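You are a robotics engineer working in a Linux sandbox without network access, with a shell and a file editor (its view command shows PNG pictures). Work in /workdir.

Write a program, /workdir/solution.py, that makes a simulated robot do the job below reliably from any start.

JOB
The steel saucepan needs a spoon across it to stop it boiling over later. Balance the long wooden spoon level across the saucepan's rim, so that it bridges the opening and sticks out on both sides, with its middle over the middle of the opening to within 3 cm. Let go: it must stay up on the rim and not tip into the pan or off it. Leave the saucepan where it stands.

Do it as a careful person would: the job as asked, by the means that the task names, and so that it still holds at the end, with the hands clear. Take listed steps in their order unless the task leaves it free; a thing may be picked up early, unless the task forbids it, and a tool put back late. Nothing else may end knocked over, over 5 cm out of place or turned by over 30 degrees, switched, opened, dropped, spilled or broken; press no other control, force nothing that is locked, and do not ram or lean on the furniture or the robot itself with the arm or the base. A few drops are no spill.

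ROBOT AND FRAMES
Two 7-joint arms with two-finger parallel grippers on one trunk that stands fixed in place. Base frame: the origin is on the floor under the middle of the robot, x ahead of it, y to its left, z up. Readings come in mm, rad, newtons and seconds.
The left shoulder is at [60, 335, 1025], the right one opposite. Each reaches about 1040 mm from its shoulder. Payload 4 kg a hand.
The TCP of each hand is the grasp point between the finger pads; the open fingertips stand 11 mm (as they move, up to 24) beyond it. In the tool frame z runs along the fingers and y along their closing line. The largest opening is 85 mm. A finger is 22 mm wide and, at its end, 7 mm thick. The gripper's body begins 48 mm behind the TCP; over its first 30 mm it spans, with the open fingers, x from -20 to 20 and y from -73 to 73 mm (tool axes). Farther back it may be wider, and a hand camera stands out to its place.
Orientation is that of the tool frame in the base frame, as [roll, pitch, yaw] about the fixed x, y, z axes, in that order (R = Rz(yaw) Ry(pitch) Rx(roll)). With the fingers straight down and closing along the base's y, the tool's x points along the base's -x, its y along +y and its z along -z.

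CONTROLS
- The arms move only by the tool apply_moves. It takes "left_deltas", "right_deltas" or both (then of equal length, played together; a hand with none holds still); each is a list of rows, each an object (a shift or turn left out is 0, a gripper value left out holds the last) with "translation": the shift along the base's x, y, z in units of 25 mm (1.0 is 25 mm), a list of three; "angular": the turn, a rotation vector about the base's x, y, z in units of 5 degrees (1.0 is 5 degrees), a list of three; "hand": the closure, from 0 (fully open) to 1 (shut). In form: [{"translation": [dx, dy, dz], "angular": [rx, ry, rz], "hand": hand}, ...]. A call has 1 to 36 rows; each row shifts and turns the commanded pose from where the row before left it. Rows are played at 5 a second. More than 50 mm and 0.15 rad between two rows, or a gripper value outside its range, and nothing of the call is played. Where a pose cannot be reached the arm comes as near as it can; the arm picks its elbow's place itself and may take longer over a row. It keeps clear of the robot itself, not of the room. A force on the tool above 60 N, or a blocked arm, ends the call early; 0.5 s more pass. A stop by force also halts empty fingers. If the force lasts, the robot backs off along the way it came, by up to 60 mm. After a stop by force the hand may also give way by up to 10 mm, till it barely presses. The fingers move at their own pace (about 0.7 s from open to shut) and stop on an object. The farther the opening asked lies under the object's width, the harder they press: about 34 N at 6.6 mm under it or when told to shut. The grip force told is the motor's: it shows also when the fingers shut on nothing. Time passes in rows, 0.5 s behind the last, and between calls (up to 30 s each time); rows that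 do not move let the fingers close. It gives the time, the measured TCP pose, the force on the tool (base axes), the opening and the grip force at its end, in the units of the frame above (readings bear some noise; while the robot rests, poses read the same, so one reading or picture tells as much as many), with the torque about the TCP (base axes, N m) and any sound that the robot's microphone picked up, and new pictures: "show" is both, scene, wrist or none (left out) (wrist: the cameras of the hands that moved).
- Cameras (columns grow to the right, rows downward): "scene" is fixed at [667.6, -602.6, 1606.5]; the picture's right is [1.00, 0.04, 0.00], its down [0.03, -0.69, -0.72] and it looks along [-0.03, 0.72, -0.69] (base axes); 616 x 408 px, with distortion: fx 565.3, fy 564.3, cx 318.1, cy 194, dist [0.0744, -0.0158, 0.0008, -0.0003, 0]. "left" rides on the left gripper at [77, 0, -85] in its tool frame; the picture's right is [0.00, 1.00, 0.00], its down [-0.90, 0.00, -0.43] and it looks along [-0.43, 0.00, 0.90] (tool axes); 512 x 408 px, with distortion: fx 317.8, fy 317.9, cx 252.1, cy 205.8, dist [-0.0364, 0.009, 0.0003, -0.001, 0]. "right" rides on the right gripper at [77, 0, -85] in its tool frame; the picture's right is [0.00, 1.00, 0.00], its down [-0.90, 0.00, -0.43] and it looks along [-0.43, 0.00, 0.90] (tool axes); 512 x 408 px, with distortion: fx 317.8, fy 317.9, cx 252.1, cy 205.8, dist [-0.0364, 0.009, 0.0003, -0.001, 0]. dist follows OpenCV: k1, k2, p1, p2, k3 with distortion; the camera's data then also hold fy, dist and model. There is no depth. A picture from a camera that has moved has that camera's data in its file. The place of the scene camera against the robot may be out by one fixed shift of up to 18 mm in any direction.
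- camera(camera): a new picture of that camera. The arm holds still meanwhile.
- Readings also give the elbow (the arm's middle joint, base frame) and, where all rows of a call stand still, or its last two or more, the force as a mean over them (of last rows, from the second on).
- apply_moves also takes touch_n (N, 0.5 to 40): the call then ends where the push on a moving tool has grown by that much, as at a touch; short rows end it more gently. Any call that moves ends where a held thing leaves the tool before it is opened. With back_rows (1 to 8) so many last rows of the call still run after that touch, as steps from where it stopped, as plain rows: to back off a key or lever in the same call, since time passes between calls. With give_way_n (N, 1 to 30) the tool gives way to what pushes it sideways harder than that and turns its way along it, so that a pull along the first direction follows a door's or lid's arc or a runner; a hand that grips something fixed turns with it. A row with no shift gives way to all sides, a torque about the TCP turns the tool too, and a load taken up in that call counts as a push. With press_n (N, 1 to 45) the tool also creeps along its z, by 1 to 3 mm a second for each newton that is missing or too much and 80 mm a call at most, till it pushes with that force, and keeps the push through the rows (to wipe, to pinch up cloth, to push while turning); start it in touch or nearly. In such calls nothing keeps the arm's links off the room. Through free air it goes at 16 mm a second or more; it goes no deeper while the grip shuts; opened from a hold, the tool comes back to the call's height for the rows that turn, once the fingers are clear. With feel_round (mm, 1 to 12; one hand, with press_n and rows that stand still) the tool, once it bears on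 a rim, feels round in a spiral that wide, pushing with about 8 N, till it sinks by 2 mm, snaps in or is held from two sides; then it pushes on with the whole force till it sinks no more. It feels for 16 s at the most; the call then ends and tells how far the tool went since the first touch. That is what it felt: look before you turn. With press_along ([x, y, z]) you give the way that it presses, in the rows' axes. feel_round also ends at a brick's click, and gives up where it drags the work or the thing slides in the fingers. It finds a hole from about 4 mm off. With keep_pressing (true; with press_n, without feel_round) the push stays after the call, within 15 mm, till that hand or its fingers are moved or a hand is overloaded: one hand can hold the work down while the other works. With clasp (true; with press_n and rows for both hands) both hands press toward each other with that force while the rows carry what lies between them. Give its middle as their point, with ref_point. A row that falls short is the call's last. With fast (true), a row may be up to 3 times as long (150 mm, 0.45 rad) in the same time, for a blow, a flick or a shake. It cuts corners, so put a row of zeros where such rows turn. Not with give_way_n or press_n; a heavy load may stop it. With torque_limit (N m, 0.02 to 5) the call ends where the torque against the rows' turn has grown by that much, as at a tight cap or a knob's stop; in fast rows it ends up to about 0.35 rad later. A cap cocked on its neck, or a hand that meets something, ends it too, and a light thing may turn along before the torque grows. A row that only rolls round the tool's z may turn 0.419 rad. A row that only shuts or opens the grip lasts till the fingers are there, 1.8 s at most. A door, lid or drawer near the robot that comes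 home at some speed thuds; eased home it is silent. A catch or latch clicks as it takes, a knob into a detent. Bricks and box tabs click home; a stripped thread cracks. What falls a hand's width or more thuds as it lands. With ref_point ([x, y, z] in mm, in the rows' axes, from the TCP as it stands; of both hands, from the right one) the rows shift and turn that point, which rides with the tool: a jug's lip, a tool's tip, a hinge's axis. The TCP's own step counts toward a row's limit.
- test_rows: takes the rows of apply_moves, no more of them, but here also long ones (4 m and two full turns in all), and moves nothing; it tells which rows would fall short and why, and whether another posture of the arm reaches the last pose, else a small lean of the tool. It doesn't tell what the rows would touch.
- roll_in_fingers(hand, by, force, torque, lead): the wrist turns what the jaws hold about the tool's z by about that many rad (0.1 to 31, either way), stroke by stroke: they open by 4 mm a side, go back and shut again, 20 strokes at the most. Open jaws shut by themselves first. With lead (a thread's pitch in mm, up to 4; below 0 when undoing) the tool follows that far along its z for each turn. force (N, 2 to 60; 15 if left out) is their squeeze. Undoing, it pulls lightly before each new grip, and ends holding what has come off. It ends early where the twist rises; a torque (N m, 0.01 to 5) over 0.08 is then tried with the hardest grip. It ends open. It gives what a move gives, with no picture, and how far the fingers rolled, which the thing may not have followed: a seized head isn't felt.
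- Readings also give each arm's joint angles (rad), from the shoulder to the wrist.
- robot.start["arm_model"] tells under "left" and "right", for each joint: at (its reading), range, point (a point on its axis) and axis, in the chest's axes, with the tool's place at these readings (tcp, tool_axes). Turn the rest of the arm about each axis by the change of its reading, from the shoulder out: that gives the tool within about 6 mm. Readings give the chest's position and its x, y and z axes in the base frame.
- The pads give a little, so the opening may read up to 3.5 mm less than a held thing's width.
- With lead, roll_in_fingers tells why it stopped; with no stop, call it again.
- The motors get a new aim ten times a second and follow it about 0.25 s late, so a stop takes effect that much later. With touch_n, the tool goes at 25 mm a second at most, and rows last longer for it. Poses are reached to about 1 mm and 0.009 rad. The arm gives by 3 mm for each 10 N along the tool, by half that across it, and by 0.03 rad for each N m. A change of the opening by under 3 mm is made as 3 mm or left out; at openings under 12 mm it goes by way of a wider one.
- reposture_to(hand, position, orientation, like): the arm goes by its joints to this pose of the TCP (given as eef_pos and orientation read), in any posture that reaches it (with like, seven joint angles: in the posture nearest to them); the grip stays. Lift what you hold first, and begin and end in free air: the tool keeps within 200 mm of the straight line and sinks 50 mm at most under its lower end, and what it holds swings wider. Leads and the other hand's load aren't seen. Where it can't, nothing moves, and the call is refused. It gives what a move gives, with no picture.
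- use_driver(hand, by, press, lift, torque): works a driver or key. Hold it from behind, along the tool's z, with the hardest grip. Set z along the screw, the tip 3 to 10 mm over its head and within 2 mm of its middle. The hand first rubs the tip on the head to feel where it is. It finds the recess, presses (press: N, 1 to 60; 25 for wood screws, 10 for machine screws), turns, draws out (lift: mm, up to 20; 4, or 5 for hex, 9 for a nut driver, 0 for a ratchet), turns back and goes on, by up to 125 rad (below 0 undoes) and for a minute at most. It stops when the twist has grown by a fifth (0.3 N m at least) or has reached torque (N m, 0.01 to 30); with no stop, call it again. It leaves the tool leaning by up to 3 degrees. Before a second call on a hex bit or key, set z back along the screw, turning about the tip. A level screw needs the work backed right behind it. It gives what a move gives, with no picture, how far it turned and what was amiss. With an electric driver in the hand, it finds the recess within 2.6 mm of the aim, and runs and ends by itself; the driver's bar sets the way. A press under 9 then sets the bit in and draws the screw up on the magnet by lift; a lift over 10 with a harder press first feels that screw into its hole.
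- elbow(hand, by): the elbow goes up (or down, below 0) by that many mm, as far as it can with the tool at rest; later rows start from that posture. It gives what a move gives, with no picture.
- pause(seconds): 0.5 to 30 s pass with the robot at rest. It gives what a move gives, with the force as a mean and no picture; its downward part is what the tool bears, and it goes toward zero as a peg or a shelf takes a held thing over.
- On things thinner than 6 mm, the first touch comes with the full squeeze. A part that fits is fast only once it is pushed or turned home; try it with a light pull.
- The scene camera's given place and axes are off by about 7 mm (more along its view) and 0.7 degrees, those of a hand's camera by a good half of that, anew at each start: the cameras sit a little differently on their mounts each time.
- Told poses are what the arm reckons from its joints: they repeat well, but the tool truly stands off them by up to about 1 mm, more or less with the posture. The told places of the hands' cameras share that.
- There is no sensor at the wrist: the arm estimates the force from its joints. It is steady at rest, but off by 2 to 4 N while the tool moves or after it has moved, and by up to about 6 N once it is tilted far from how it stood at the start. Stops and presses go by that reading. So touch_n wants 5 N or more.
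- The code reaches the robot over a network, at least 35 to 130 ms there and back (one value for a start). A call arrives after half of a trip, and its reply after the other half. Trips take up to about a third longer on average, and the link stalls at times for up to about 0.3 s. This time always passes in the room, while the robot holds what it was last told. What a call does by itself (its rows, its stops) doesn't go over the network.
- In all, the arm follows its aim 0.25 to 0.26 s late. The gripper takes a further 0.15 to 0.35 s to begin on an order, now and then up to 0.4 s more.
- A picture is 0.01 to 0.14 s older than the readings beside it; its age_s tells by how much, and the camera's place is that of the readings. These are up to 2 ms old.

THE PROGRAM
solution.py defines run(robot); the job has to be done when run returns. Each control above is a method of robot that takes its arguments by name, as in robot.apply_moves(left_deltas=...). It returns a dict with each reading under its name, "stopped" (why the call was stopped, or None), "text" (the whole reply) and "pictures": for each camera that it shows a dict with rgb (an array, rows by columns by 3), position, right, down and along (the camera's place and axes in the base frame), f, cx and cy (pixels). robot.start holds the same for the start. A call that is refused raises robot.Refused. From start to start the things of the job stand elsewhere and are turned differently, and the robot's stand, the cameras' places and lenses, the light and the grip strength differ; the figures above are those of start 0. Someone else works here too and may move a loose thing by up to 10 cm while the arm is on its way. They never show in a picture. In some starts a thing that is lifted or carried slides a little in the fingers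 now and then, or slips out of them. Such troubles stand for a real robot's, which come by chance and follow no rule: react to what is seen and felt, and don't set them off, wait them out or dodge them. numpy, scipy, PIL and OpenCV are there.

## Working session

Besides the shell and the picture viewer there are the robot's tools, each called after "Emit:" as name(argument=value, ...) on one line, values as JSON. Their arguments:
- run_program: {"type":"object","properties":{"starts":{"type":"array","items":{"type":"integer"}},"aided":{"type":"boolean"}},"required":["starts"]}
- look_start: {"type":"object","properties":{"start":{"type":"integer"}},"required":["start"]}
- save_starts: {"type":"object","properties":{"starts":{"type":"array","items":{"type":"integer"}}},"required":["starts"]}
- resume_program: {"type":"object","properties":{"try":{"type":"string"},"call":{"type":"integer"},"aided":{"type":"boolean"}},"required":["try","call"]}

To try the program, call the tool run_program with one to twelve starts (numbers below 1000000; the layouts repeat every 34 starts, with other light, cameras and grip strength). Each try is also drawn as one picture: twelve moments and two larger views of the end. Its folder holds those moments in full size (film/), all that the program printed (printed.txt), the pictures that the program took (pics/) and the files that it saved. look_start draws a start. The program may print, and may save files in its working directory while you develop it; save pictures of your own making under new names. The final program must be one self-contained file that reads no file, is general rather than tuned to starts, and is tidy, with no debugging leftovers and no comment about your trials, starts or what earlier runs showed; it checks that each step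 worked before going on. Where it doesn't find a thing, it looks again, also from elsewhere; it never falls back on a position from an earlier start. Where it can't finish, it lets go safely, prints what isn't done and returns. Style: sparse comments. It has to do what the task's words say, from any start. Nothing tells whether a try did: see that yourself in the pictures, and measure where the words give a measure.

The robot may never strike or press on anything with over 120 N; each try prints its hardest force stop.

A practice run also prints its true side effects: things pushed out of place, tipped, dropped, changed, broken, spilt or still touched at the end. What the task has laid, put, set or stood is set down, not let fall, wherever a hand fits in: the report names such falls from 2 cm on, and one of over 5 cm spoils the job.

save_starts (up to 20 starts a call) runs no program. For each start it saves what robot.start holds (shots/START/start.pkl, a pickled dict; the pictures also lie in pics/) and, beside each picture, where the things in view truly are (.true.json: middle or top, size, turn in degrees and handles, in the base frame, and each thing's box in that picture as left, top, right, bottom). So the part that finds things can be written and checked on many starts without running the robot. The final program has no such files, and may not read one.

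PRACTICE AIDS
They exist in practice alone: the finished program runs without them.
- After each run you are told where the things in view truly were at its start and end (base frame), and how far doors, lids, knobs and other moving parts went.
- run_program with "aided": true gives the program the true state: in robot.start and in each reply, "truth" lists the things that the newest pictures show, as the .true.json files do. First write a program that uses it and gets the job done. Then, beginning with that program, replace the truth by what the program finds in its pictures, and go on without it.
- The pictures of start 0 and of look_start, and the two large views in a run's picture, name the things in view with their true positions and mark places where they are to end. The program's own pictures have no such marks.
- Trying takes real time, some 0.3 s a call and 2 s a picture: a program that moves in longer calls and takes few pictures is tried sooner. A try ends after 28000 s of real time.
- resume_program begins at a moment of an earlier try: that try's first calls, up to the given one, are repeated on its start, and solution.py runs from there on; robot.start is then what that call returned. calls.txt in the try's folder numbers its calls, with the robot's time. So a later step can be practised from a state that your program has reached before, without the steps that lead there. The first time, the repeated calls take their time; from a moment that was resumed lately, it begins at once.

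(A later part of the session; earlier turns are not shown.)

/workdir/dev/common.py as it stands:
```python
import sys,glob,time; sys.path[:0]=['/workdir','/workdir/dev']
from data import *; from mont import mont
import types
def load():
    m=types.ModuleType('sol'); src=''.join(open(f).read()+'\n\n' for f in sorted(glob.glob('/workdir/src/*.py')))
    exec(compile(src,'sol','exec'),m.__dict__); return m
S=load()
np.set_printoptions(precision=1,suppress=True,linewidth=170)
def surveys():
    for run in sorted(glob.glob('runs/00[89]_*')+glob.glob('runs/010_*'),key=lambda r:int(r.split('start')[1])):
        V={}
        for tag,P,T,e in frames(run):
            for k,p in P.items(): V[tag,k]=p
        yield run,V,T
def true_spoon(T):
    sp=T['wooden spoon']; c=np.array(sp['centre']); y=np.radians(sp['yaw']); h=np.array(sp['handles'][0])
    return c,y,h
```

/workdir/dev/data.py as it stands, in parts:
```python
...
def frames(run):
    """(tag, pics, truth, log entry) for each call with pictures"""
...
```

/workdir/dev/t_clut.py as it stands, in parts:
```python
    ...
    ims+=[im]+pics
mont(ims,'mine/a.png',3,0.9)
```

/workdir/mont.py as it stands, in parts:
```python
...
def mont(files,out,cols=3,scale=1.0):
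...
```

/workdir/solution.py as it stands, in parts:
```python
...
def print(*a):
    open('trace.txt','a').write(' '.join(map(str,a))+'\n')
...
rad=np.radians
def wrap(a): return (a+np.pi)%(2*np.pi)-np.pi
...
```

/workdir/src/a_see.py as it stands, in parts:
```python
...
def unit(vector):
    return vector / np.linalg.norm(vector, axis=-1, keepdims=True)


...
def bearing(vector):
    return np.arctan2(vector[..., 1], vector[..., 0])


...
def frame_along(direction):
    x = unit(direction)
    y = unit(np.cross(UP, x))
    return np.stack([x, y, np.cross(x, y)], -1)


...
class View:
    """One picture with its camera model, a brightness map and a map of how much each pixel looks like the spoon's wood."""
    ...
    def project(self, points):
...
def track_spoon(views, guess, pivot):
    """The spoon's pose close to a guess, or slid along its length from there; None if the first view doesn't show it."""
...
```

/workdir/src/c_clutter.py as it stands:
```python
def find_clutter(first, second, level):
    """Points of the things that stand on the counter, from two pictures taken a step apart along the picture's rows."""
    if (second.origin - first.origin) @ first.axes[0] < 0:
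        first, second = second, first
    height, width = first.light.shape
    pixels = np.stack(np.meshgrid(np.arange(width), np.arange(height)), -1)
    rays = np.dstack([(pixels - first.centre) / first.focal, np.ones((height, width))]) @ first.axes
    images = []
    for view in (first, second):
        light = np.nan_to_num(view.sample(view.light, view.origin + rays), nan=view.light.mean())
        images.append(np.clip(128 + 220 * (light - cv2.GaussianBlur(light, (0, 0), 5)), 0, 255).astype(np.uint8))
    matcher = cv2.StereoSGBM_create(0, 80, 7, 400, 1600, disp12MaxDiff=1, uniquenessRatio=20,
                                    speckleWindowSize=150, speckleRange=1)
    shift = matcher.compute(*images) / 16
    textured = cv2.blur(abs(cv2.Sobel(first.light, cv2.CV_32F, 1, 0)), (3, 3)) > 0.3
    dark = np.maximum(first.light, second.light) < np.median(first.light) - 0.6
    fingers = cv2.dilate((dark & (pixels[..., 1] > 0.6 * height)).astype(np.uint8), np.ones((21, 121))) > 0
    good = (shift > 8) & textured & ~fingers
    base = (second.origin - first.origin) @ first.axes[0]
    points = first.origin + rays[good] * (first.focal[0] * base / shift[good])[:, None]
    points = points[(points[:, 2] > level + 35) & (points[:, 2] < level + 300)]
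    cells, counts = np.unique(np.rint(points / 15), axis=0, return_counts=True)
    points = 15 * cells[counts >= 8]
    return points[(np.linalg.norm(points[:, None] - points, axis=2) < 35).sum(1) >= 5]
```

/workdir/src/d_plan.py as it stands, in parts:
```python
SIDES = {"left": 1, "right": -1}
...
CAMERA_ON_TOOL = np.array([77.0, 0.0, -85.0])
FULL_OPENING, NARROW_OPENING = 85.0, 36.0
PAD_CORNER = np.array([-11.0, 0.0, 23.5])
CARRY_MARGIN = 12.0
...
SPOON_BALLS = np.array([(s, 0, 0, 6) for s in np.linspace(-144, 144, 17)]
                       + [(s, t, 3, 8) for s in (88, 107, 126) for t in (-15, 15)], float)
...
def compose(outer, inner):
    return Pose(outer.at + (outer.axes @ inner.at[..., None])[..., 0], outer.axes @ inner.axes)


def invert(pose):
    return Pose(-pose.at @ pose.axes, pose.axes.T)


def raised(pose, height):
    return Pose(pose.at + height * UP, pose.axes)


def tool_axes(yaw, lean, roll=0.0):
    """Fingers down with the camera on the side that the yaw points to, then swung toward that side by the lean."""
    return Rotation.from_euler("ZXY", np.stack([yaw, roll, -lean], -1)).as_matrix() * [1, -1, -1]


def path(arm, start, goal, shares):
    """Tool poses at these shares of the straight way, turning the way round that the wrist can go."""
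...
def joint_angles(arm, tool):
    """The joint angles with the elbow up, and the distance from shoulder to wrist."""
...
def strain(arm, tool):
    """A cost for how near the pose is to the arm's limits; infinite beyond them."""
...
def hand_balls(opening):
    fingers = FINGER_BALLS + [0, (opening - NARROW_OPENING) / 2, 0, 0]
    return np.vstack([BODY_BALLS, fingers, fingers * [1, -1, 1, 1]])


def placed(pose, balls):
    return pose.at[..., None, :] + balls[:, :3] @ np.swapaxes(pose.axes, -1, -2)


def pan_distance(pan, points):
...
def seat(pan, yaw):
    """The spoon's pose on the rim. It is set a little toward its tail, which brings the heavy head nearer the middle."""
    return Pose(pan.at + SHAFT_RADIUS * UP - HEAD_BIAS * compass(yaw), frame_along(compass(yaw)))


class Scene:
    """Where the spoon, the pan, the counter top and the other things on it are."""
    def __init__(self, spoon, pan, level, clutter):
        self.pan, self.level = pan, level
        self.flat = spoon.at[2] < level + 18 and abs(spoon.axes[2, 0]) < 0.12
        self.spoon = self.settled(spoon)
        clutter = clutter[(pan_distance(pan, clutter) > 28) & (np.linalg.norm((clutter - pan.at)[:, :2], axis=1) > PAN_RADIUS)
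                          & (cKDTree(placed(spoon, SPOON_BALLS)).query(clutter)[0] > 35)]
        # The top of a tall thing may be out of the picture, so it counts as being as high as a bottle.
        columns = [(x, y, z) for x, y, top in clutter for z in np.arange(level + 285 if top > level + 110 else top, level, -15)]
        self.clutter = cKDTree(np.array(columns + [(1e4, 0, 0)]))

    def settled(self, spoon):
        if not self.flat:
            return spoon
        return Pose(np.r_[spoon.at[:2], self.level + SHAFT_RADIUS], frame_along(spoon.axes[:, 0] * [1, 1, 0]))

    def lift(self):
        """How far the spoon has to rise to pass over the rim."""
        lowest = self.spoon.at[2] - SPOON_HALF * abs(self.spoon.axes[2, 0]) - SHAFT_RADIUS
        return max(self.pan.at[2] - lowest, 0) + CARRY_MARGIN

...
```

```bash
cd /workdir && python - <<'E'
s=open('src/d_plan.py').read()
old=s[s.index("        clutter = clutter[(pan_distance"):s.index("        # The top of a tall")]
s=s.replace(old,'''        at_rim = clutter * [1, 1, 0] + pan.at[2] * UP
        clutter = clutter[(pan_distance(pan, at_rim) > 32) & (np.linalg.norm(at_rim - pan.at, axis=1) > PAN_RADIUS)
                          & (cKDTree(placed(spoon, SPOON_BALLS)).query(clutter)[0] > 35)]
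''')
open('src/d_plan.py','w').write(s)
s=open('src/c_clutter.py').read()
s=s.replace("StereoSGBM_create(0, 80,","StereoSGBM_create(0, 96,").replace("np.ones((21, 121))","np.ones((21, 141))")
open('src/c_clutter.py','w').write(s)
E
cat > src/e_job.py <<'E'
class Setback(Exception):
    """A step didn't work out; the job starts over from a new look."""


def fingertip_reach(opening):
    return 24.5 - 13.5 * ((opening - 11) / 74) ** 2


def lookout(camera, target_y, lean):
    """The tool pose that puts its camera there, rolled toward the counter at target_y."""
    axes = tool_axes(0.0, rad(lean), np.clip(np.arctan2(target_y - camera[1], 480), -0.7, 0.7))
    return Pose(np.array(camera) - axes @ CAMERA_ON_TOOL, axes)


class Job:
    def __init__(self, robot):
        self.robot = robot
        self.readings = dict(robot.start)
        self.focus = np.mean([self.tool(arm).at[1] for arm in SIDES])
        self.level = None
        self.level_felt = False
        self.holder = None
        self.dislikes = dict.fromkeys(SIDES, 0.0)

    def tool(self, arm):
        return Pose(np.array(self.readings[arm + "_eef_pos"], float),
                    Rotation.from_euler("xyz", self.readings[arm + "_orientation"]).as_matrix())

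    def note(self, reply):
        self.readings.update(reply)
        if self.holder and self.readings[self.holder + "_width"] < 5:
            self.holder = None
            raise Setback("the spoon slipped out of the fingers")
        return reply

    def look(self, *cameras):
        return [View(name, self.note(self.robot.camera(camera=name))["pictures"][name]) for name in cameras]

    def travel(self, arm, goal, step=35.0, opening=None, **options):
        """Go straight toward the pose; returns why the robot stopped early, if it did."""
        start = self.tool(arm)
        marks = path(arm, start, goal, np.linspace(0, 1, 9)).axes
        turn = Rotation.from_matrix(marks[1:] @ marks[:-1].transpose(0, 2, 1)).magnitude().max() * 8
        count = int(max(np.linalg.norm(goal.at - start.at) / step, turn / 0.1)) + 1
        shares = np.linspace(0, 1, count + 1)
        if count > 4 and not options:
            shares = 0.5 * shares + 0.25 * (1 - np.cos(np.pi * shares))
        way = path(arm, start, goal, shares)
        turns = Rotation.from_matrix(way.axes[1:] @ way.axes[:-1].transpose(0, 2, 1)).as_rotvec(degrees=True)
        rows = [{"translation": (shift / 25).tolist(), "angular": (spin / 5).tolist()}
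                for shift, spin in zip(np.diff(way.at, axis=0), turns)]
        if opening is not None:
            rows[0]["hand"] = 1 - opening / FULL_OPENING
        for first in range(0, count, 36):
            stopped = self.note(self.robot.apply_moves(**{arm + "_deltas": rows[first:first + 36]}, **options))["stopped"]
            if stopped:
                return stopped
        return None

    def move(self, arm, goal, step=35.0, opening=None):
        for _ in range(2):
            stopped = self.travel(arm, goal, step, opening)
            if stopped:
                break
            if np.linalg.norm(self.tool(arm).at - goal.at) < 4:
                return
        self.dislikes[arm] += 3
        raise Setback(f"the {arm} hand didn't get where it should ({stopped or 'out of reach'})")

    def fingers(self, arm, *openings):
        rows = [{"hand": 1 - opening / FULL_OPENING} for opening in openings]
        return self.note(self.robot.apply_moves(**{arm + "_deltas": rows}))[arm + "_width"]

    def feel_down(self, arm, lowest):
        """Lower the tool till it bears on something. The force reading is rough, so only a stop that repeats counts."""
        previous = np.inf
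        for _ in range(8):
            if not self.travel(arm, lowest, step=2.0, touch_n=5):
                return False
            height = self.tool(arm).at[2]
            if height > previous - 1:
                return True
            previous = height
        return False

    def lookouts(self, middle, lean):
        right = max(middle - 230, -330)
        places = {"left": max(middle + 230, right + 380), "right": right}
        return {arm: lookout([520, y, 1410], middle + 60 * SIDES[arm], lean) for arm, y in places.items()}

    def unfold(self):
        """Swing both arms up over the counter, with the elbows up and the wrists untwisted."""
        for arm, pose in self.lookouts(self.focus, 31).items():
            self.note(self.robot.reposture_to(hand=arm, position=pose.at.tolist(),
                                              orientation=Rotation.from_matrix(pose.axes).as_euler("xyz").tolist(),
                                              like=joint_angles(arm, pose)[0].tolist()))

    def survey(self):
        """Find the spoon and the pan, from other places too if need be. Returns them and the hands' last views."""
        for shift in (0, 140, -140, 350, -350):
            views = []
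            for lean in (31, 45):
                poses = self.lookouts(self.focus + shift, lean)
                for arm in sorted(SIDES, key=lambda arm: SIDES[arm] * (self.tool(arm).at[1] - poses[arm].at[1])):
                    self.travel(arm, poses[arm], opening=FULL_OPENING)
                views += self.look(*SIDES)
            views += self.look("scene")
            known = self.level is not None
            spoon = find_spoon(views, self.level + np.arange(-8, 220, 8.0) if known else np.arange(700, 1150, 8.0))
            if spoon is None:
                continue
            level = self.level if known else spoon.at[2] - SHAFT_RADIUS
            pan = find_pan(views, level)
            if pan is not None:
                self.level, self.focus = level, (spoon.at[1] + pan.at[1]) / 2
                return spoon, pan, dict(zip(SIDES, views[2:]))
        raise Setback("the spoon and the pan weren't both found")

    def scan(self, views):
        """Step each camera aside for a stereo pair, to learn what else stands on the counter."""
        points = []
        for arm, first in views.items():
            tool = self.tool(arm)
            self.travel(arm, Pose(tool.at - 75 * first.axes[0], tool.axes), step=20)
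            points.append(find_clutter(first, *self.look(arm), self.level))
        return np.vstack(points)

    def sight_spoon(self, arm, scene, grip):
        """Correct the spoon's place with the hand's own camera, and make sure that it hasn't been moved."""
        spoon = track_spoon(self.look(arm), scene.spoon, grip.along)
        if spoon is None or np.linalg.norm((placed(spoon, SPOON_BALLS) - placed(scene.spoon, SPOON_BALLS))[:, :2], axis=1).max() > 15:
            self.dislikes[arm] += 0.5
            raise Setback("the spoon isn't where it was seen")
        scene.spoon = scene.settled(spoon)

    def pick(self, scene, arm, grip):
        def grasp(height):
            return raised(compose(scene.spoon, grip.before), height)

        for height, step in ((scene.lift() + 15, 35), (45, 25)):
            self.move(arm, grasp(height), step, grip.opening)
            self.sight_spoon(arm, scene, grip)
        sink = (fingertip_reach(NARROW_OPENING) - fingertip_reach(grip.opening)) * abs(grasp(0).axes[2, 2])
        if scene.flat:
            self.move(arm, grasp(14), 20)
            if not self.feel_down(arm, grasp(-18)):
                raise Setback("the fingertips didn't find the counter")
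            if sink > 0.5:
                self.move(arm, raised(self.tool(arm), sink))
        else:
            self.move(arm, grasp(0), 10)
        tool = self.tool(arm)
        self.sight_spoon(arm, scene, grip)
        if np.linalg.norm((grasp(0).at - tool.at)[:2]) > 8:
            raise Setback("the spoon isn't between the fingers")
        if not 7 < self.fingers(arm, *np.arange(grip.opening - 4.5, 8, -4.5), 0, 0) < 17:
            self.fingers(arm, grip.opening + 10)
            raise Setback("the fingers didn't close on the shaft")
        self.holder = arm
        if scene.flat and not self.level_felt:
            self.level, self.level_felt = (tool.at + tool.axes @ PAD_CORNER)[2], True
            scene.pan = Pan(np.r_[scene.pan.at[:2], self.level + PAN_HEIGHT], scene.pan.heading)

    def carry(self, scene, arm, grip, goal):
        """Take the spoon to a tool pose above the pan, keeping it low over the counter for as long as there is room."""
        tool = self.tool(arm)
        if scene.flat:
            self.move(arm, raised(tool, 22), 11)
            way = path(arm, self.tool(arm), raised(goal, tool.at[2] + 22 - goal.at[2]), np.linspace(0, 1, 21))
            spoons, hand = compose(way, invert(grip.after)), hand_balls(NARROW_OPENING)
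            room = np.min([gap(*thing) for gap in (scene.pan_gap, scene.clutter_gap) for thing in ((way, hand), (spoons, SPOON_BALLS))], 0)
            last = np.argmax((room < 60) | (strain(arm, way) == np.inf)) - 1
            if last > 0:
                self.move(arm, Pose(way.at[last], way.axes[last]), 25)
            self.move(arm, raised(self.tool(arm), goal.at[2] - self.tool(arm).at[2]), 25)
        else:
            self.move(arm, raised(tool, scene.lift() + 8), 12)
        self.move(arm, goal, 25)

    def sight_both(self, arm, grip, held):
        """Where the pan is, and how the spoon sits in the hand."""
        views = self.look(arm, *(name for name in (*SIDES, "scene") if name != arm))
        pan = find_pan(views, self.level)
        if pan is None:
            raise Setback("the pan isn't in sight")
        tool = self.tool(arm)
        spoon = track_spoon(views, compose(tool, held), grip.along)
        return pan, held if spoon is None else compose(invert(tool), spoon)

    def place(self, scene, arm, grip, yaw):
        def resting(height):
            return raised(compose(seat(pan, yaw), invert(held)), height)

        pan, held = scene.pan, invert(grip.after)
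        self.carry(scene, arm, grip, resting(CARRY_MARGIN))
        touching = False
        for _ in range(7):
            pan, held = self.sight_both(arm, grip, held)
            miss = compose(self.tool(arm), held).at - seat(pan, yaw).at
            if touching and np.hypot(*miss[:2]) < 10 and abs(miss[2]) < 9:
                self.holder = None
                self.fingers(arm, 16, 22, 28, 34, 34)
                return
            if abs(np.sin(yaw - pan.heading)) < 0.4:
                raise Setback("the pan's handle is in the way")
            if touching is not False:
                self.move(arm, raised(self.tool(arm), CARRY_MARGIN - min(miss[2], 0)), 10)
            self.move(arm, resting(CARRY_MARGIN), 15)
            touching = np.hypot(*miss[:2]) < 20 and (self.feel_down(arm, resting(-12)) or None)
        raise Setback("the spoon didn't come to rest on the rim")

    def put_back(self, arm, pickup, height):
        """Set the held spoon down where it was taken up."""
        if self.tool(arm).at[2] > pickup.at[2] + 30:
            self.travel(arm, raised(self.tool(arm), max(pickup.at[2] + height - self.tool(arm).at[2], 0)), 20)
            self.travel(arm, raised(pickup, height), 25)
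        self.travel(arm, raised(pickup, 12), 20)
        self.feel_down(arm, raised(pickup, -6))
        self.holder = None
        self.fingers(arm, 20, NARROW_OPENING, NARROW_OPENING)

    def attempt(self, scene):
        plan = scene.plan(self.dislikes)
        if plan is None:
            raise Setback("there is no safe way to take the spoon to the pan")
        arm, idle = sorted(SIDES, key=lambda name: name != plan.arm)
        self.travel(idle, lookout([500, np.clip(self.focus + 450 * SIDES[idle], -370, 600), 1450], self.focus, 40))
        try:
            self.pick(scene, arm, plan.grip)
            pickup = self.tool(arm)
            try:
                self.place(scene, arm, plan.grip, plan.yaw)
            finally:
                if self.holder:
                    self.put_back(arm, pickup, scene.lift() + 8)
        finally:
            tool = self.tool(arm)
            self.travel(arm, raised(tool, max(40, self.level + PAN_HEIGHT + 55 - tool.at[2])), 20)

    def work(self):
        """Returns None once the spoon is seen to lie across the rim, else what went wrong last."""
        self.unfold()
        trouble = None
        for tries_left in range(8, -1, -1):
            spoon, pan, views = self.survey()
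            miss = spoon.at - pan.at - SHAFT_RADIUS * UP
            if np.hypot(*miss[:2]) < 22 and abs(miss[2]) < 16 and abs(spoon.axes[2, 0]) < 0.1:
                print(f"The spoon lies across the rim, its middle {np.hypot(*miss[:2]):.0f} mm from the middle of the opening.")
                return None
            if not tries_left:
                return trouble
            try:
                self.attempt(Scene(spoon, pan, self.level, self.scan(views)))
                trouble = "it didn't stay where it was laid"
                self.focus = pan.at[1]
            except Setback as setback:
                trouble = str(setback)
                print(f"Looking again: {trouble}.")


def run(robot):
    try:
        trouble = Job(robot).work()
    except (Setback, robot.Refused) as error:
        trouble = str(error)
    if trouble:
        print(f"Not done: the spoon isn't balanced across the saucepan ({trouble}).")
E
cat > dev/hook.py <<'E'


# ---- dev hook
import json as _json, sys as _sys
class _Spy:
    def __init__(s,r):
        s.r=r; s.Refused=r.Refused; s.start={k:v for k,v in r.start.items() if k!='truth'}; s.log=[]; s.n=0; s.T={}; s.rec('start',r.start,{})
    def rec(s,name,r,kw):
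        f=_sys._getframe(2); st=[]
        while f and f.f_code.co_name!='run':
            if f.f_code.co_name not in('<listcomp>','<genexpr>'): st.append(f.f_code.co_name)
            f=f.f_back
        tag='/'.join(x for x in st[::-1] if x not in('work','attempt','travel','look'))
        for t in r.get('truth') or []: s.T[t['name']]=t
        s.log.append({'tag':tag,'n':s.n,'time':r.get('time_s'),'truth':r.get('truth'),'pics':list(r.get('pictures') or {}),**{k:r[k] for k in r if k.startswith(('left_','right_'))}})
        _json.dump(s.log,open('log.json','w'))
        line=f"{s.n} {r.get('time_s')} {tag}"
        if name=='camera':
            line+=' cam '+kw['camera']; sp=s.T.get('wooden spoon')
            if sp: line+=f" spoon {sp['centre']} yaw {sp['yaw']} tilt {sp['tilt']} {sp['foot_top_z']} h {sp['handles']}"
        elif name!='start':
            h=kw.get('hand') or next(k for k in kw if k.endswith('_deltas'))[:-7]
            ex=[l[:90] for l in r['text'].split('\n') if not l.startswith(('left_','right_','chest','time','left joints','right joints','stopped'))]
            line+=f" {h} {r[h+'_eef_pos']} w {r[h+'_width']} F {r[h+'_ft_force']} j {np.round(r[h+'_joint angles'],1).tolist()} {(r['stopped'] or '')[:80]} {ex or ''}"
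        open('trace.txt','a').write(line+'\n'); s.n+=1
    def __getattr__(s,name):
        def call(**kw):
            r=getattr(s.r,name)(**kw); s.rec(name,r,kw); return {k:v for k,v in r.items() if k!='truth'}
        return call
def _say(f,fmt):
    def g(*a,**k):
        r=f(*a,**k); open('trace.txt','a').write('      '+f.__name__+' '+('None' if r is None else fmt(r))+'\n'); return r
    return g
_sp=lambda p:f"{np.round(p.at,1)} yaw {np.degrees(bearing(p.axes[:,0])):.1f} pitch {np.degrees(np.arcsin(p.axes[2,0])):.1f}"
find_spoon=_say(find_spoon,_sp); track_spoon=_say(track_spoon,_sp)
find_pan=_say(find_pan,lambda p:f"{np.round(p.at,1)} {np.degrees(p.heading):.0f}")
Scene.plan=_say(Scene.plan,lambda p:f"cost {p.cost:.1f} {p.arm} s {p.grip.along} face {np.degrees(bearing(p.grip.before.axes[:,0])):.0f} lean {np.degrees(np.arcsin(p.grip.before.axes[2,0])):.0f} yaw {np.degrees(wrap(p.yaw)):.0f}")
_run=run
def run(robot): _run(_Spy(robot))
E
cat > build.py <<'E'
import glob,sys
src='\n\n'.join(open(f).read().strip('\n')+'\n' for f in sorted(glob.glob('/workdir/src/*.py')))
for extra in sys.argv[1:]: src+=open(f'/workdir/dev/{extra}.py').read()
open('/workdir/solution.py','w').write(src); compile(src,'s','exec'); print(src.count('\n'),'lines')
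E
python build.py hook
```

```text
781 lines
```

Emit:
run_program(starts=[0,5,12,15], aided=true)

```text
start 0: the program ran to its end; ended at 66 s after 48 calls; force stops 0; side effects: none; picture: runs/011_start0/film.png
truly, at the start (base frame, mm): wooden spoon middle [656.0, 105.0, 923.0], turned -90.0 degrees; saucepan middle [797.0, -150.0, 963.0], turned 0.0 degrees; cereal bowl middle [654.0, -450.0, 948.0], turned -180.0 degrees
truly, at the end (base frame, mm): wooden spoon middle [710.0, -146.0, 1014.0], turned -66.0 degrees; saucepan middle [797.0, -150.0, 963.0], turned 0.0 degrees; cereal bowl middle [654.0, -450.0, 948.0], turned -180.0 degrees
truly, parts that move: spray bottle trigger turns from 0 (shut) to 20 (open) degrees: -0 at the start, -0 to -0 on the way, -0 at the end; towel drawer slides from 0 (shut) to 400 (open) mm: 0 at the start, 0 to 0 on the way, 0 at the end
The spoon lies across the rim, its middle 3 mm from the middle of the opening.

start 5: the program ran to its end; ended at 91 s after 67 calls; force stops 0; side effects: none; picture: runs/011_start5/film.png
truly, at the start (base frame, mm): wooden spoon middle [625.0, -360.0, 922.0], turned -90.0 degrees; saucepan middle [843.0, -316.0, 963.0], turned 0.0 degrees
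truly, at the end (base frame, mm): wooden spoon middle [756.0, -311.0, 1014.0], turned -60.0 degrees; saucepan middle [843.0, -316.0, 963.0], turned 0.0 degrees
truly, parts that move: towel drawer slides from 0 (shut) to 400 (open) mm: 0 at the start, 0 to 0 on the way, 0 at the end
Looking again: the spoon isn't where it was seen.
The spoon lies across the rim, its middle 3 mm from the middle of the opening.

start 12: the program ran to its end; ended at 72 s after 57 calls; force stops 0; side effects: none; picture: runs/011_start12/film.png
truly, at the start (base frame, mm): wooden spoon middle [750.0, 75.0, 922.0], turned -45.0 degrees; saucepan middle [742.0, 283.0, 963.0], turned 135.0 degrees
truly, at the end (base frame, mm): wooden spoon middle [796.0, 222.0, 1014.0], turned -13.0 degrees; saucepan middle [742.0, 283.0, 963.0], turned 135.0 degrees; spray bottle trigger middle [894.0, 501.0, 1139.0], turned to -0.0 degrees (shut 0.0, open 20.0); tap spout middle [542.0, 847.0, 1186.0], turned to 0.0 degrees (shut 0.0, open 60.0); dish soap middle [805.0, 593.0, 1026.0], turned -45.0 degrees
truly, parts that move: spray bottle trigger turns from 0 (shut) to 20 (open) degrees: -0 at the start, -0 to -0 on the way, -0 at the end; towel drawer slides from 0 (shut) to 400 (open) mm: 0 at the start, 0 to 0 on the way, 0 at the end; tap spout turns from 0 (shut) to 60 (open) degrees: 0 at the start, 0 to 0 on the way, 0 at the end
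The spoon lies across the rim, its middle 5 mm from the middle of the opening.

start 15: the program ran to its end; ended at 99 s after 75 calls; force stops 0; side effects: none; picture: runs/011_start15/film.png
truly, at the start (base frame, mm): wooden spoon middle [818.0, 16.0, 922.0], turned -90.0 degrees; saucepan middle [692.0, -266.0, 963.0], turned -175.0 degrees
truly, at the end (base frame, mm): wooden spoon middle [770.0, -260.0, 1014.0], turned -60.0 degrees; saucepan middle [691.0, -266.0, 963.0], turned -177.0 degrees
truly, parts that move: spray bottle trigger turns from 0 (shut) to 20 (open) degrees: -0 at the start, -0 to -0 on the way, -0 at the end; towel drawer slides from 0 (shut) to 400 (open) mm: 0 at the start, 0 to 0 on the way, 0 at the end; tap lever turns from 0 (shut) to 40 (open) degrees: -0 at the start, -0 to -0 on the way, -0 at the end
Looking again: the spoon slipped out of the fingers.
The spoon lies across the rim, its middle 4 mm from the middle of the opening.
```

```bash
cd /workdir && cut -c1-210 runs/011_start15/trace.txt | sed 's/ h \[\[/ h[/' | tail -n +14
```

```text
      find_pan [ 773.2 -255.5 1005.7] 184
12 24.7 scan left [526.0, 217.9, 1277.1] w 85.3 F [-0.6, 0.1, 1.3] j [0.4, -0.2, 0.2, 1.6, -0.1, 0.9, -0.3]  
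13 None scan cam left spoon [818.0, 16.0, 922.0] yaw -90.0 tilt 0 [914.0, 930.0] h[818.0, 75.0, 921.0]]
14 26.2 scan right [525.8, -164.4, 1328.3] w 85.3 F [1.1, 0.7, 1.4] j [0.1, -0.1, -0.2, 1.4, -0.0, 1.0, -0.5]  
15 None scan cam right spoon [818.0, 16.0, 922.0] yaw -90.0 tilt 0 [914.0, 930.0] h[818.0, 75.0, 921.0]]
      plan cost 15.6 left s -20 face 24 lean 52 yaw -54
16 28.1  right [495.7, -317.2, 1348.1] w 85.3 F [2.1, 2.1, -1.1] j [-0.0, -0.1, 0.3, 1.3, -0.6, 1.4, 0.1]  
17 31.4 pick/move left [813.9, 49.9, 1055.1] w 45.1 F [-2.7, 1.0, 0.1] j [0.0, 1.0, -0.2, 0.7, -0.7, 1.1, 1.3]  
18 None pick/sight_spoon cam left spoon [818.0, 16.0, 922.0] yaw -90.0 tilt 0 [914.0, 930.0] h[818.0, 75.0, 921.0]]
      track_spoon [825.1  13.7 919.3] yaw -89.9 pitch 1.2
19 32.8 pick/move left [819.8, 45.1, 982.4] w 45.1 F [-3.0, 0.7, 1.4] j [0.0, 1.0, -0.2, 0.8, -0.7, 1.0, 1.4]  
20 None pick/sight_spoon cam left spoon [818.0, 16.0, 922.0] yaw -90.0 tilt 0 [914.0, 930.0] h[818.0, 75.0, 921.0]]
      track_spoon [825.   14.2 919.5] yaw -89.9 pitch 1.6
21 33.9 pick/move left [820.1, 44.5, 950.4] w 45.1 F [-2.0, 0.5, 1.5] j [0.0, 1.1, -0.2, 0.8, -0.7, 0.9, 1.4]  
22 36.8 pick/feel_down left [820.7, 45.0, 936.4] w 45.1 F [-1.9, 0.6, 2.4] j [0.0, 1.1, -0.2, 0.8, -0.8, 0.9, 1.5] stopped in row 11 (left hand): the force on the tool changed by as much as was a 
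23 38.3 pick/feel_down left [820.6, 45.1, 936.4] w 45.1 F [-1.7, 0.4, 2.4] j [0.0, 1.1, -0.2, 0.8, -0.8, 0.9, 1.5] stopped in row 5 (left hand): the force on the tool changed by as much as was as 
24 39.1 pick/move left [820.0, 44.6, 937.3] w 45.1 F [-1.9, 0.4, 0.5] j [0.0, 1.1, -0.2, 0.9, -0.8, 0.9, 1.5]  
25 None pick/sight_spoon cam left spoon [818.0, 16.0, 922.0] yaw -90.0 tilt 0 [914.0, 930.0] h[818.0, 75.0, 921.0]]
      track_spoon [825.3  14.4 919.5] yaw -89.9 pitch 1.9
26 42.3 pick/fingers left [820.6, 44.3, 938.1] w 11.1 F [-1.7, 0.2, 2.6] j [0.0, 1.1, -0.2, 0.9, -0.8, 0.9, 1.5]  
27 43.5 place/carry/move left [820.3, 44.4, 959.1] w 0.0 F [-1.5, 0.5, -1.0] j [0.0, 1.0, -0.2, 0.8, -0.8, 0.9, 1.4] stopped in row 3 (left hand): the held thing left the tool; the commanded pose i 
28 45.3  left [820.2, 44.6, 1062.2] w 0.0 F [0.0, 0.3, -1.5] j [0.0, 1.0, -0.2, 0.6, -0.7, 1.1, 1.2]  
29 48.5 survey left [497.7, 74.6, 1303.6] w 85.3 F [0.1, 0.8, 0.4] j [0.8, 0.1, 0.2, 1.2, -0.0, 1.3, -0.6]  
30 49.7 survey right [497.3, -296.8, 1302.9] w 85.3 F [1.2, 0.7, 1.1] j [0.0, -0.0, 0.2, 1.2, -0.3, 1.4, 0.0]  
31 None survey cam left spoon [831.0, 19.0, 922.0] yaw -65.0 tilt 0 [914.0, 930.0] h[806.0, 73.0, 920.0]]
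32 None survey cam right spoon [831.0, 19.0, 922.0] yaw -65.0 tilt 0 [914.0, 930.0] h[806.0, 73.0, 920.0]]
33 51.0 survey left [525.8, 73.4, 1302.2] w 85.3 F [-1.8, 0.6, 1.3] j [0.8, -0.0, 0.2, 1.4, 0.3, 1.0, -0.8]  
34 52.2 survey right [525.3, -295.9, 1301.0] w 85.3 F [2.2, 1.5, 0.5] j [0.0, -0.1, 0.1, 1.5, -0.3, 1.0, 0.0]  
35 None survey cam left spoon [831.0, 19.0, 922.0] yaw -65.0 tilt 0 [914.0, 930.0] h[806.0, 73.0, 920.0]]
36 None survey cam right spoon [831.0, 19.0, 922.0] yaw -65.0 tilt 0 [914.0, 930.0] h[806.0, 73.0, 920.0]]
37 None survey cam scene spoon [831.0, 19.0, 922.0] yaw -65.0 tilt 0 [914.0, 930.0] h[806.0, 73.0, 920.0]]
      find_spoon [832.6  22.  915.4] yaw -65.1 pitch -0.1
      find_pan [ 773.3 -257.  1006.6] 184
38 54.9 scan left [525.5, 143.5, 1276.7] w 85.3 F [0.2, 0.6, 1.6] j [0.7, -0.1, 0.3, 1.5, 0.2, 0.9, -0.7]  
39 None scan cam left spoon [831.0, 19.0, 922.0] yaw -65.0 tilt 0 [914.0, 930.0] h[806.0, 73.0, 920.0]]
40 56.5 scan right [525.4, -224.0, 1322.8] w 85.3 F [1.4, -0.5, 0.8] j [0.1, -0.1, -0.1, 1.4, -0.1, 1.0, -0.3]  
41 None scan cam right spoon [831.0, 19.0, 922.0] yaw -65.0 tilt 0 [914.0, 930.0] h[806.0, 73.0, 920.0]]
      plan cost 6.5 left s -40 face 0 lean 52 yaw -60
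42 58.0  right [496.2, -316.3, 1348.8] w 85.3 F [0.8, 2.3, 1.0] j [-0.0, -0.1, 0.3, 1.3, -0.6, 1.4, 0.1]  
43 61.3 pick/move left [811.1, 68.9, 1057.1] w 35.7 F [-2.9, 0.0, 0.4] j [-0.0, 0.9, -0.2, 0.7, -0.7, 1.1, 1.3]  
44 None pick/sight_spoon cam left spoon [831.0, 19.0, 922.0] yaw -65.0 tilt 0 [914.0, 930.0] h[806.0, 73.0, 920.0]]
      track_spoon [838.2  17.7 920.4] yaw -65.0 pitch 0.8
45 62.9 pick/move left [815.8, 64.4, 982.4] w 35.7 F [-1.6, 0.9, 0.3] j [-0.0, 1.0, -0.3, 0.9, -0.7, 0.9, 1.4]  
46 None pick/sight_spoon cam left spoon [831.0, 19.0, 922.0] yaw -65.0 tilt 0 [914.0, 930.0] h[806.0, 73.0, 920.0]]
      track_spoon [838.2  18.3 920.7] yaw -65.0 pitch 1.2
47 64.0 pick/move left [816.6, 65.6, 951.3] w 35.7 F [-1.7, 0.5, 0.1] j [-0.0, 1.0, -0.3, 0.9, -0.7, 0.9, 1.4]  
48 66.6 pick/feel_down left [816.5, 65.7, 937.6] w 35.7 F [-0.6, 0.3, 2.1] j [-0.0, 1.1, -0.3, 0.9, -0.7, 0.9, 1.5] stopped in row 10 (left hand): the force on the tool changed by as much as was a 
49 68.1 pick/feel_down left [816.7, 65.8, 937.4] w 35.7 F [-1.5, 0.6, 1.8] j [-0.0, 1.1, -0.3, 0.9, -0.7, 0.9, 1.5] stopped in row 5 (left hand): the force on the tool changed by as much as was as 
50 None pick/sight_spoon cam left spoon [831.0, 19.0, 922.0] yaw -65.0 tilt 0 [914.0, 930.0] h[806.0, 73.0, 920.0]]
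      track_spoon [837.9  19.  920.8] yaw -65.0 pitch 1.3
51 72.6 pick/fingers left [815.7, 65.3, 937.8] w 11.5 F [-2.3, 0.8, 2.6] j [-0.0, 1.1, -0.3, 0.9, -0.7, 0.9, 1.5]  
52 73.8 place/carry/move left [816.1, 65.5, 959.3] w 11.5 F [-0.9, 0.3, -2.3] j [-0.0, 1.0, -0.3, 0.9, -0.7, 0.9, 1.4]  
53 74.8 place/carry/move left [809.1, 37.6, 958.5] w 11.5 F [-0.8, 0.9, 0.1] j [0.0, 1.0, -0.3, 0.9, -0.7, 0.8, 1.4]  
54 76.1 place/carry/move left [808.5, 38.0, 1042.3] w 11.5 F [-0.6, 0.7, -2.1] j [0.0, 0.9, -0.2, 0.8, -0.7, 1.0, 1.3]  
55 79.7 place/carry/move left [744.9, -207.1, 1042.1] w 11.5 F [-1.7, 0.6, -0.7] j [0.5, 0.9, -0.1, 0.8, -0.6, 0.7, 0.8]  
56 None place/sight_both cam left spoon [769.0, -249.0, 1023.0] yaw -60.0 tilt 8 [1001.0, 1045.0] h[739.0, -197.0, 1026.0]]
57 None place/sight_both cam right spoon [769.0, -249.0, 1023.0] yaw -60.0 tilt 8 [1001.0, 1045.0] h[739.0, -197.0, 1026.0]]
58 None place/sight_both cam scene spoon [769.0, -249.0, 1023.0] yaw -60.0 tilt 8 [1001.0, 1045.0] h[739.0, -197.0, 1026.0]]
      find_pan [ 776.1 -263.2 1006.6] 182
      track_spoon [ 773.1 -246.5 1021.8] yaw -59.9 pitch -3.9
59 82.1 place/move left [744.4, -217.2, 1040.6] w 11.5 F [-2.0, 1.1, -1.0] j [0.5, 0.9, -0.1, 0.8, -0.6, 0.6, 0.9]  
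60 84.5 place/feel_down left [745.0, -217.3, 1029.9] w 11.5 F [-2.1, 0.2, 1.8] j [0.5, 0.9, -0.2, 0.9, -0.6, 0.6, 1.0] stopped in row 9 (left hand): the force on the tool changed by as much as was as 
61 86.1 place/feel_down left [744.9, -217.4, 1029.9] w 11.5 F [-1.9, 0.0, 2.0] j [0.5, 0.9, -0.2, 0.9, -0.6, 0.5, 1.0] stopped in row 5 (left hand): the force on the tool changed by as much as was as 
62 None place/sight_both cam left spoon [769.0, -260.0, 1014.0] yaw -60.0 tilt 7 [1003.0, 1025.0] h[740.0, -209.0, 1013.0]]
63 None place/sight_both cam right spoon [769.0, -260.0, 1014.0] yaw -60.0 tilt 7 [1003.0, 1025.0] h[740.0, -209.0, 1013.0]]
64 None place/sight_both cam scene spoon [769.0, -260.0, 1014.0] yaw -60.0 tilt 7 [1003.0, 1025.0] h[740.0, -209.0, 1013.0]]
      find_pan [ 775.4 -260.6 1006.6] 182
      track_spoon [ 773.3 -257.7 1013.3] yaw -60.0 pitch -0.0
65 89.5 place/fingers left [744.8, -217.4, 1029.0] w 33.6 F [-2.2, -0.1, 0.6] j [0.5, 0.9, -0.1, 0.9, -0.6, 0.6, 0.9]  
66 90.7  left [744.6, -217.4, 1069.2] w 33.6 F [-1.5, 0.7, -0.6] j [0.5, 0.9, -0.1, 0.8, -0.6, 0.7, 0.9]  
67 94.3 survey left [497.4, -1.8, 1310.0] w 85.3 F [0.2, 0.0, 0.8] j [1.0, 0.1, 0.5, 1.1, -0.1, 1.2, -0.7]  
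68 95.9 survey right [498.3, -327.1, 1298.3] w 85.3 F [0.4, 1.8, 3.2] j [0.1, -0.0, 0.1, 1.2, -0.0, 1.4, 0.0]  
69 None survey cam left spoon [770.0, -260.0, 1014.0] yaw -60.0 tilt 14 [1000.0, 1028.0] h[740.0, -208.0, 1013.0]]
70 None survey cam right spoon [770.0, -260.0, 1014.0] yaw -60.0 tilt 14 [1000.0, 1028.0] h[740.0, -208.0, 1013.0]]
71 97.5 survey right [525.1, -326.1, 1295.4] w 85.3 F [0.2, -0.3, 0.8] j [0.1, -0.1, 0.1, 1.5, 0.0, 1.0, -0.0]  
72 98.9 survey left [526.3, -3.1, 1307.9] w 85.3 F [-1.5, 1.9, 1.6] j [1.2, 0.1, 0.5, 1.3, 0.3, 0.9, -1.0]  
73 None survey cam left spoon [770.0, -260.0, 1014.0] yaw -60.0 tilt 14 [1000.0, 1028.0] h[740.0, -208.0, 1013.0]]
74 None survey cam right spoon [770.0, -260.0, 1014.0] yaw -60.0 tilt 14 [1000.0, 1028.0] h[740.0, -208.0, 1013.0]]
75 None survey cam scene spoon [770.0, -260.0, 1014.0] yaw -60.0 tilt 14 [1000.0, 1028.0] h[740.0, -208.0, 1013.0]]
      find_spoon [ 771.7 -257.1 1006. ] yaw -60.1 pitch 0.1
      find_pan [ 770.6 -260.4 1006.6] 182
```

View /workdir/runs/011_start15/film.png

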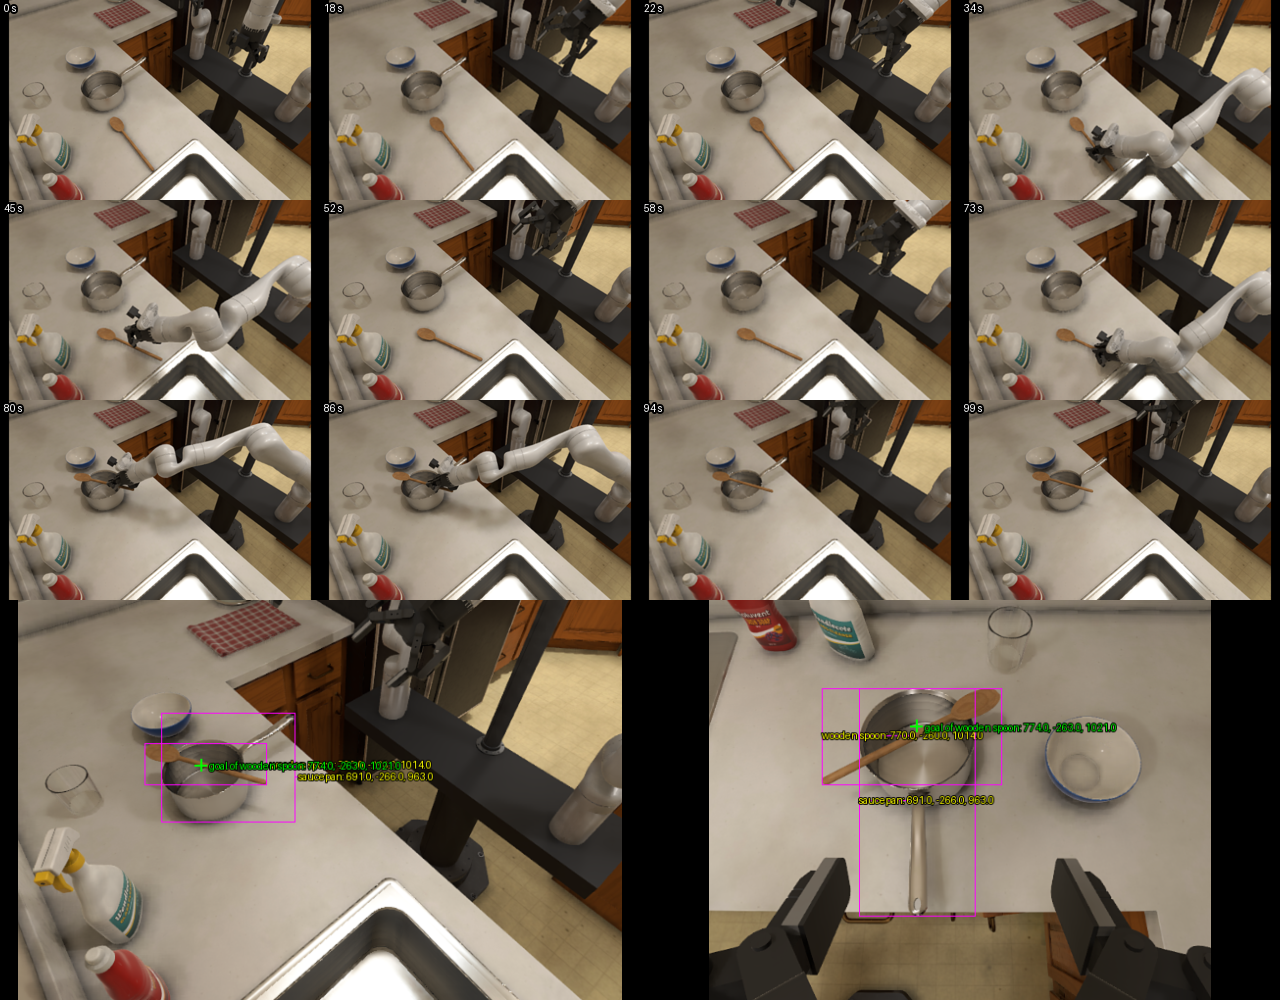

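```bash
cd /workdir && cat > dev/t_crop.py <<'E'
from common import *
ims=[]
def crop(p,T,res=0.2):
    c,y,h=true_spoon(T); u=np.array([np.cos(y),np.sin(y),0]); H=np.r_[c[:2],h[2]]+100*u
    d=S.unit(H-p['position']); e1=S.unit(u-(u@d)*d); e2=np.cross(d,e1)
    s,t=np.meshgrid(np.arange(-65,65,0.33),np.arange(-40,40,0.33)); uv=project(p,H+s[...,None]*e1+t[...,None]*e2).astype(np.float32)
    im=cv2.remap(p['rgb'],uv[...,0],uv[...,1],cv2.INTER_CUBIC)[:,:,::-1].copy()
    l=-d@S.frame_along(u)
    cv2.putText(im,f"{p['path'][5:17]} {p['name']} tilt {T['wooden spoon']['tilt']} side {np.degrees(np.arctan2(l[1],l[2])):.0f} fore {np.degrees(np.arcsin(l[0])):.0f}",(3,14),0,0.45,(0,255,255),1)
    return im
for run in ('runs/011_start15','runs/011_start0','runs/011_start5'):
    F=list(frames(run))
    for tag,P,T,e in F[-8:]:
        for k,p in P.items(): ims.append(crop(p,T))
mont(ims,'mine/a.png',4,1)
E
python dev/t_crop.py; for r in 0 5 12; do grep -B1 -A3 "sight_both" runs/011_start$r/trace.txt | grep -E "cam scene|track" | cut -c1-150; tail -3 runs/011_start$r/trace.txt | cut -c1-150; done
```

```text
31 None place/sight_both cam scene spoon [707.0, -142.0, 1021.0] yaw -66.0 tilt 7 [1008.0, 1034.0] h [[683.0, -87.0, 1021.0]]
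      track_spoon [ 708.2 -138.8 1023. ] yaw -66.4 pitch -0.3
37 None place/sight_both cam scene spoon [711.0, -146.0, 1014.0] yaw -66.0 tilt 7 [1003.0, 1025.0] h [[687.0, -92.0, 1013.0]]
      track_spoon [ 712.7 -144.3 1014.2] yaw -65.9 pitch 0.4
48 None survey cam scene spoon [710.0, -146.0, 1014.0] yaw -66.0 tilt 1 [1005.0, 1023.0] h [[686.0, -92.0, 1013.0]]
      find_spoon [ 708.2 -147.5 1011.3] yaw -66.1 pitch 0.5
      find_pan [ 710.6 -149.6 1006.6] 0
50 None place/sight_both cam scene spoon [761.0, -311.0, 1027.0] yaw -60.0 tilt 6 [1016.0, 1037.0] h [[731.0, -259.0, 1025.0]]
      track_spoon [ 760.7 -310.8 1023.7] yaw -60.0 pitch -0.4
56 None place/sight_both cam scene spoon [757.0, -311.0, 1014.0] yaw -60.0 tilt 6 [1003.0, 1025.0] h [[728.0, -259.0, 1013.0]]
      track_spoon [ 756.5 -310.6 1012. ] yaw -60.0 pitch -0.3
67 None survey cam scene spoon [756.0, -311.0, 1014.0] yaw -60.0 tilt 1 [1005.0, 1023.0] h [[727.0, -259.0, 1013.0]]
      find_spoon [ 760.2 -311.  1010.5] yaw -60.0 pitch -0.3
      find_pan [ 761.3 -313.9 1005.8] 0
31 None place/sight_both cam scene spoon [797.0, 226.0, 1022.0] yaw -12.0 tilt 3 [1009.0, 1036.0] h [[739.0, 239.0, 1023.0]]
      track_spoon [ 798.1  228.3 1020.5] yaw -12.1 pitch -2.2
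38 None place/sight_both cam scene spoon [792.0, 224.0, 1031.0] yaw -12.0 tilt 13 [991.0, 1071.0] h [[735.0, 236.0, 1017.0]]
      track_spoon [ 794.   226.7 1026.6] yaw -11.1 pitch 9.9
46 None place/sight_both cam scene spoon [795.0, 223.0, 1021.0] yaw -13.0 tilt 7 [999.0, 1044.0] h [[737.0, 236.0, 1015.0]]
      track_spoon [ 795.9  225.7 1018.5] yaw -12.4 pitch 3.9
57 None survey cam scene spoon [796.0, 222.0, 1014.0] yaw -13.0 tilt 1 [1005.0, 1023.0] h [[738.0, 236.0, 1013.0]]
      find_spoon [ 798.5  225.9 1013.7] yaw -12.6 pitch -0.7
      find_pan [ 803.2  226.3 1006.5] 136
```

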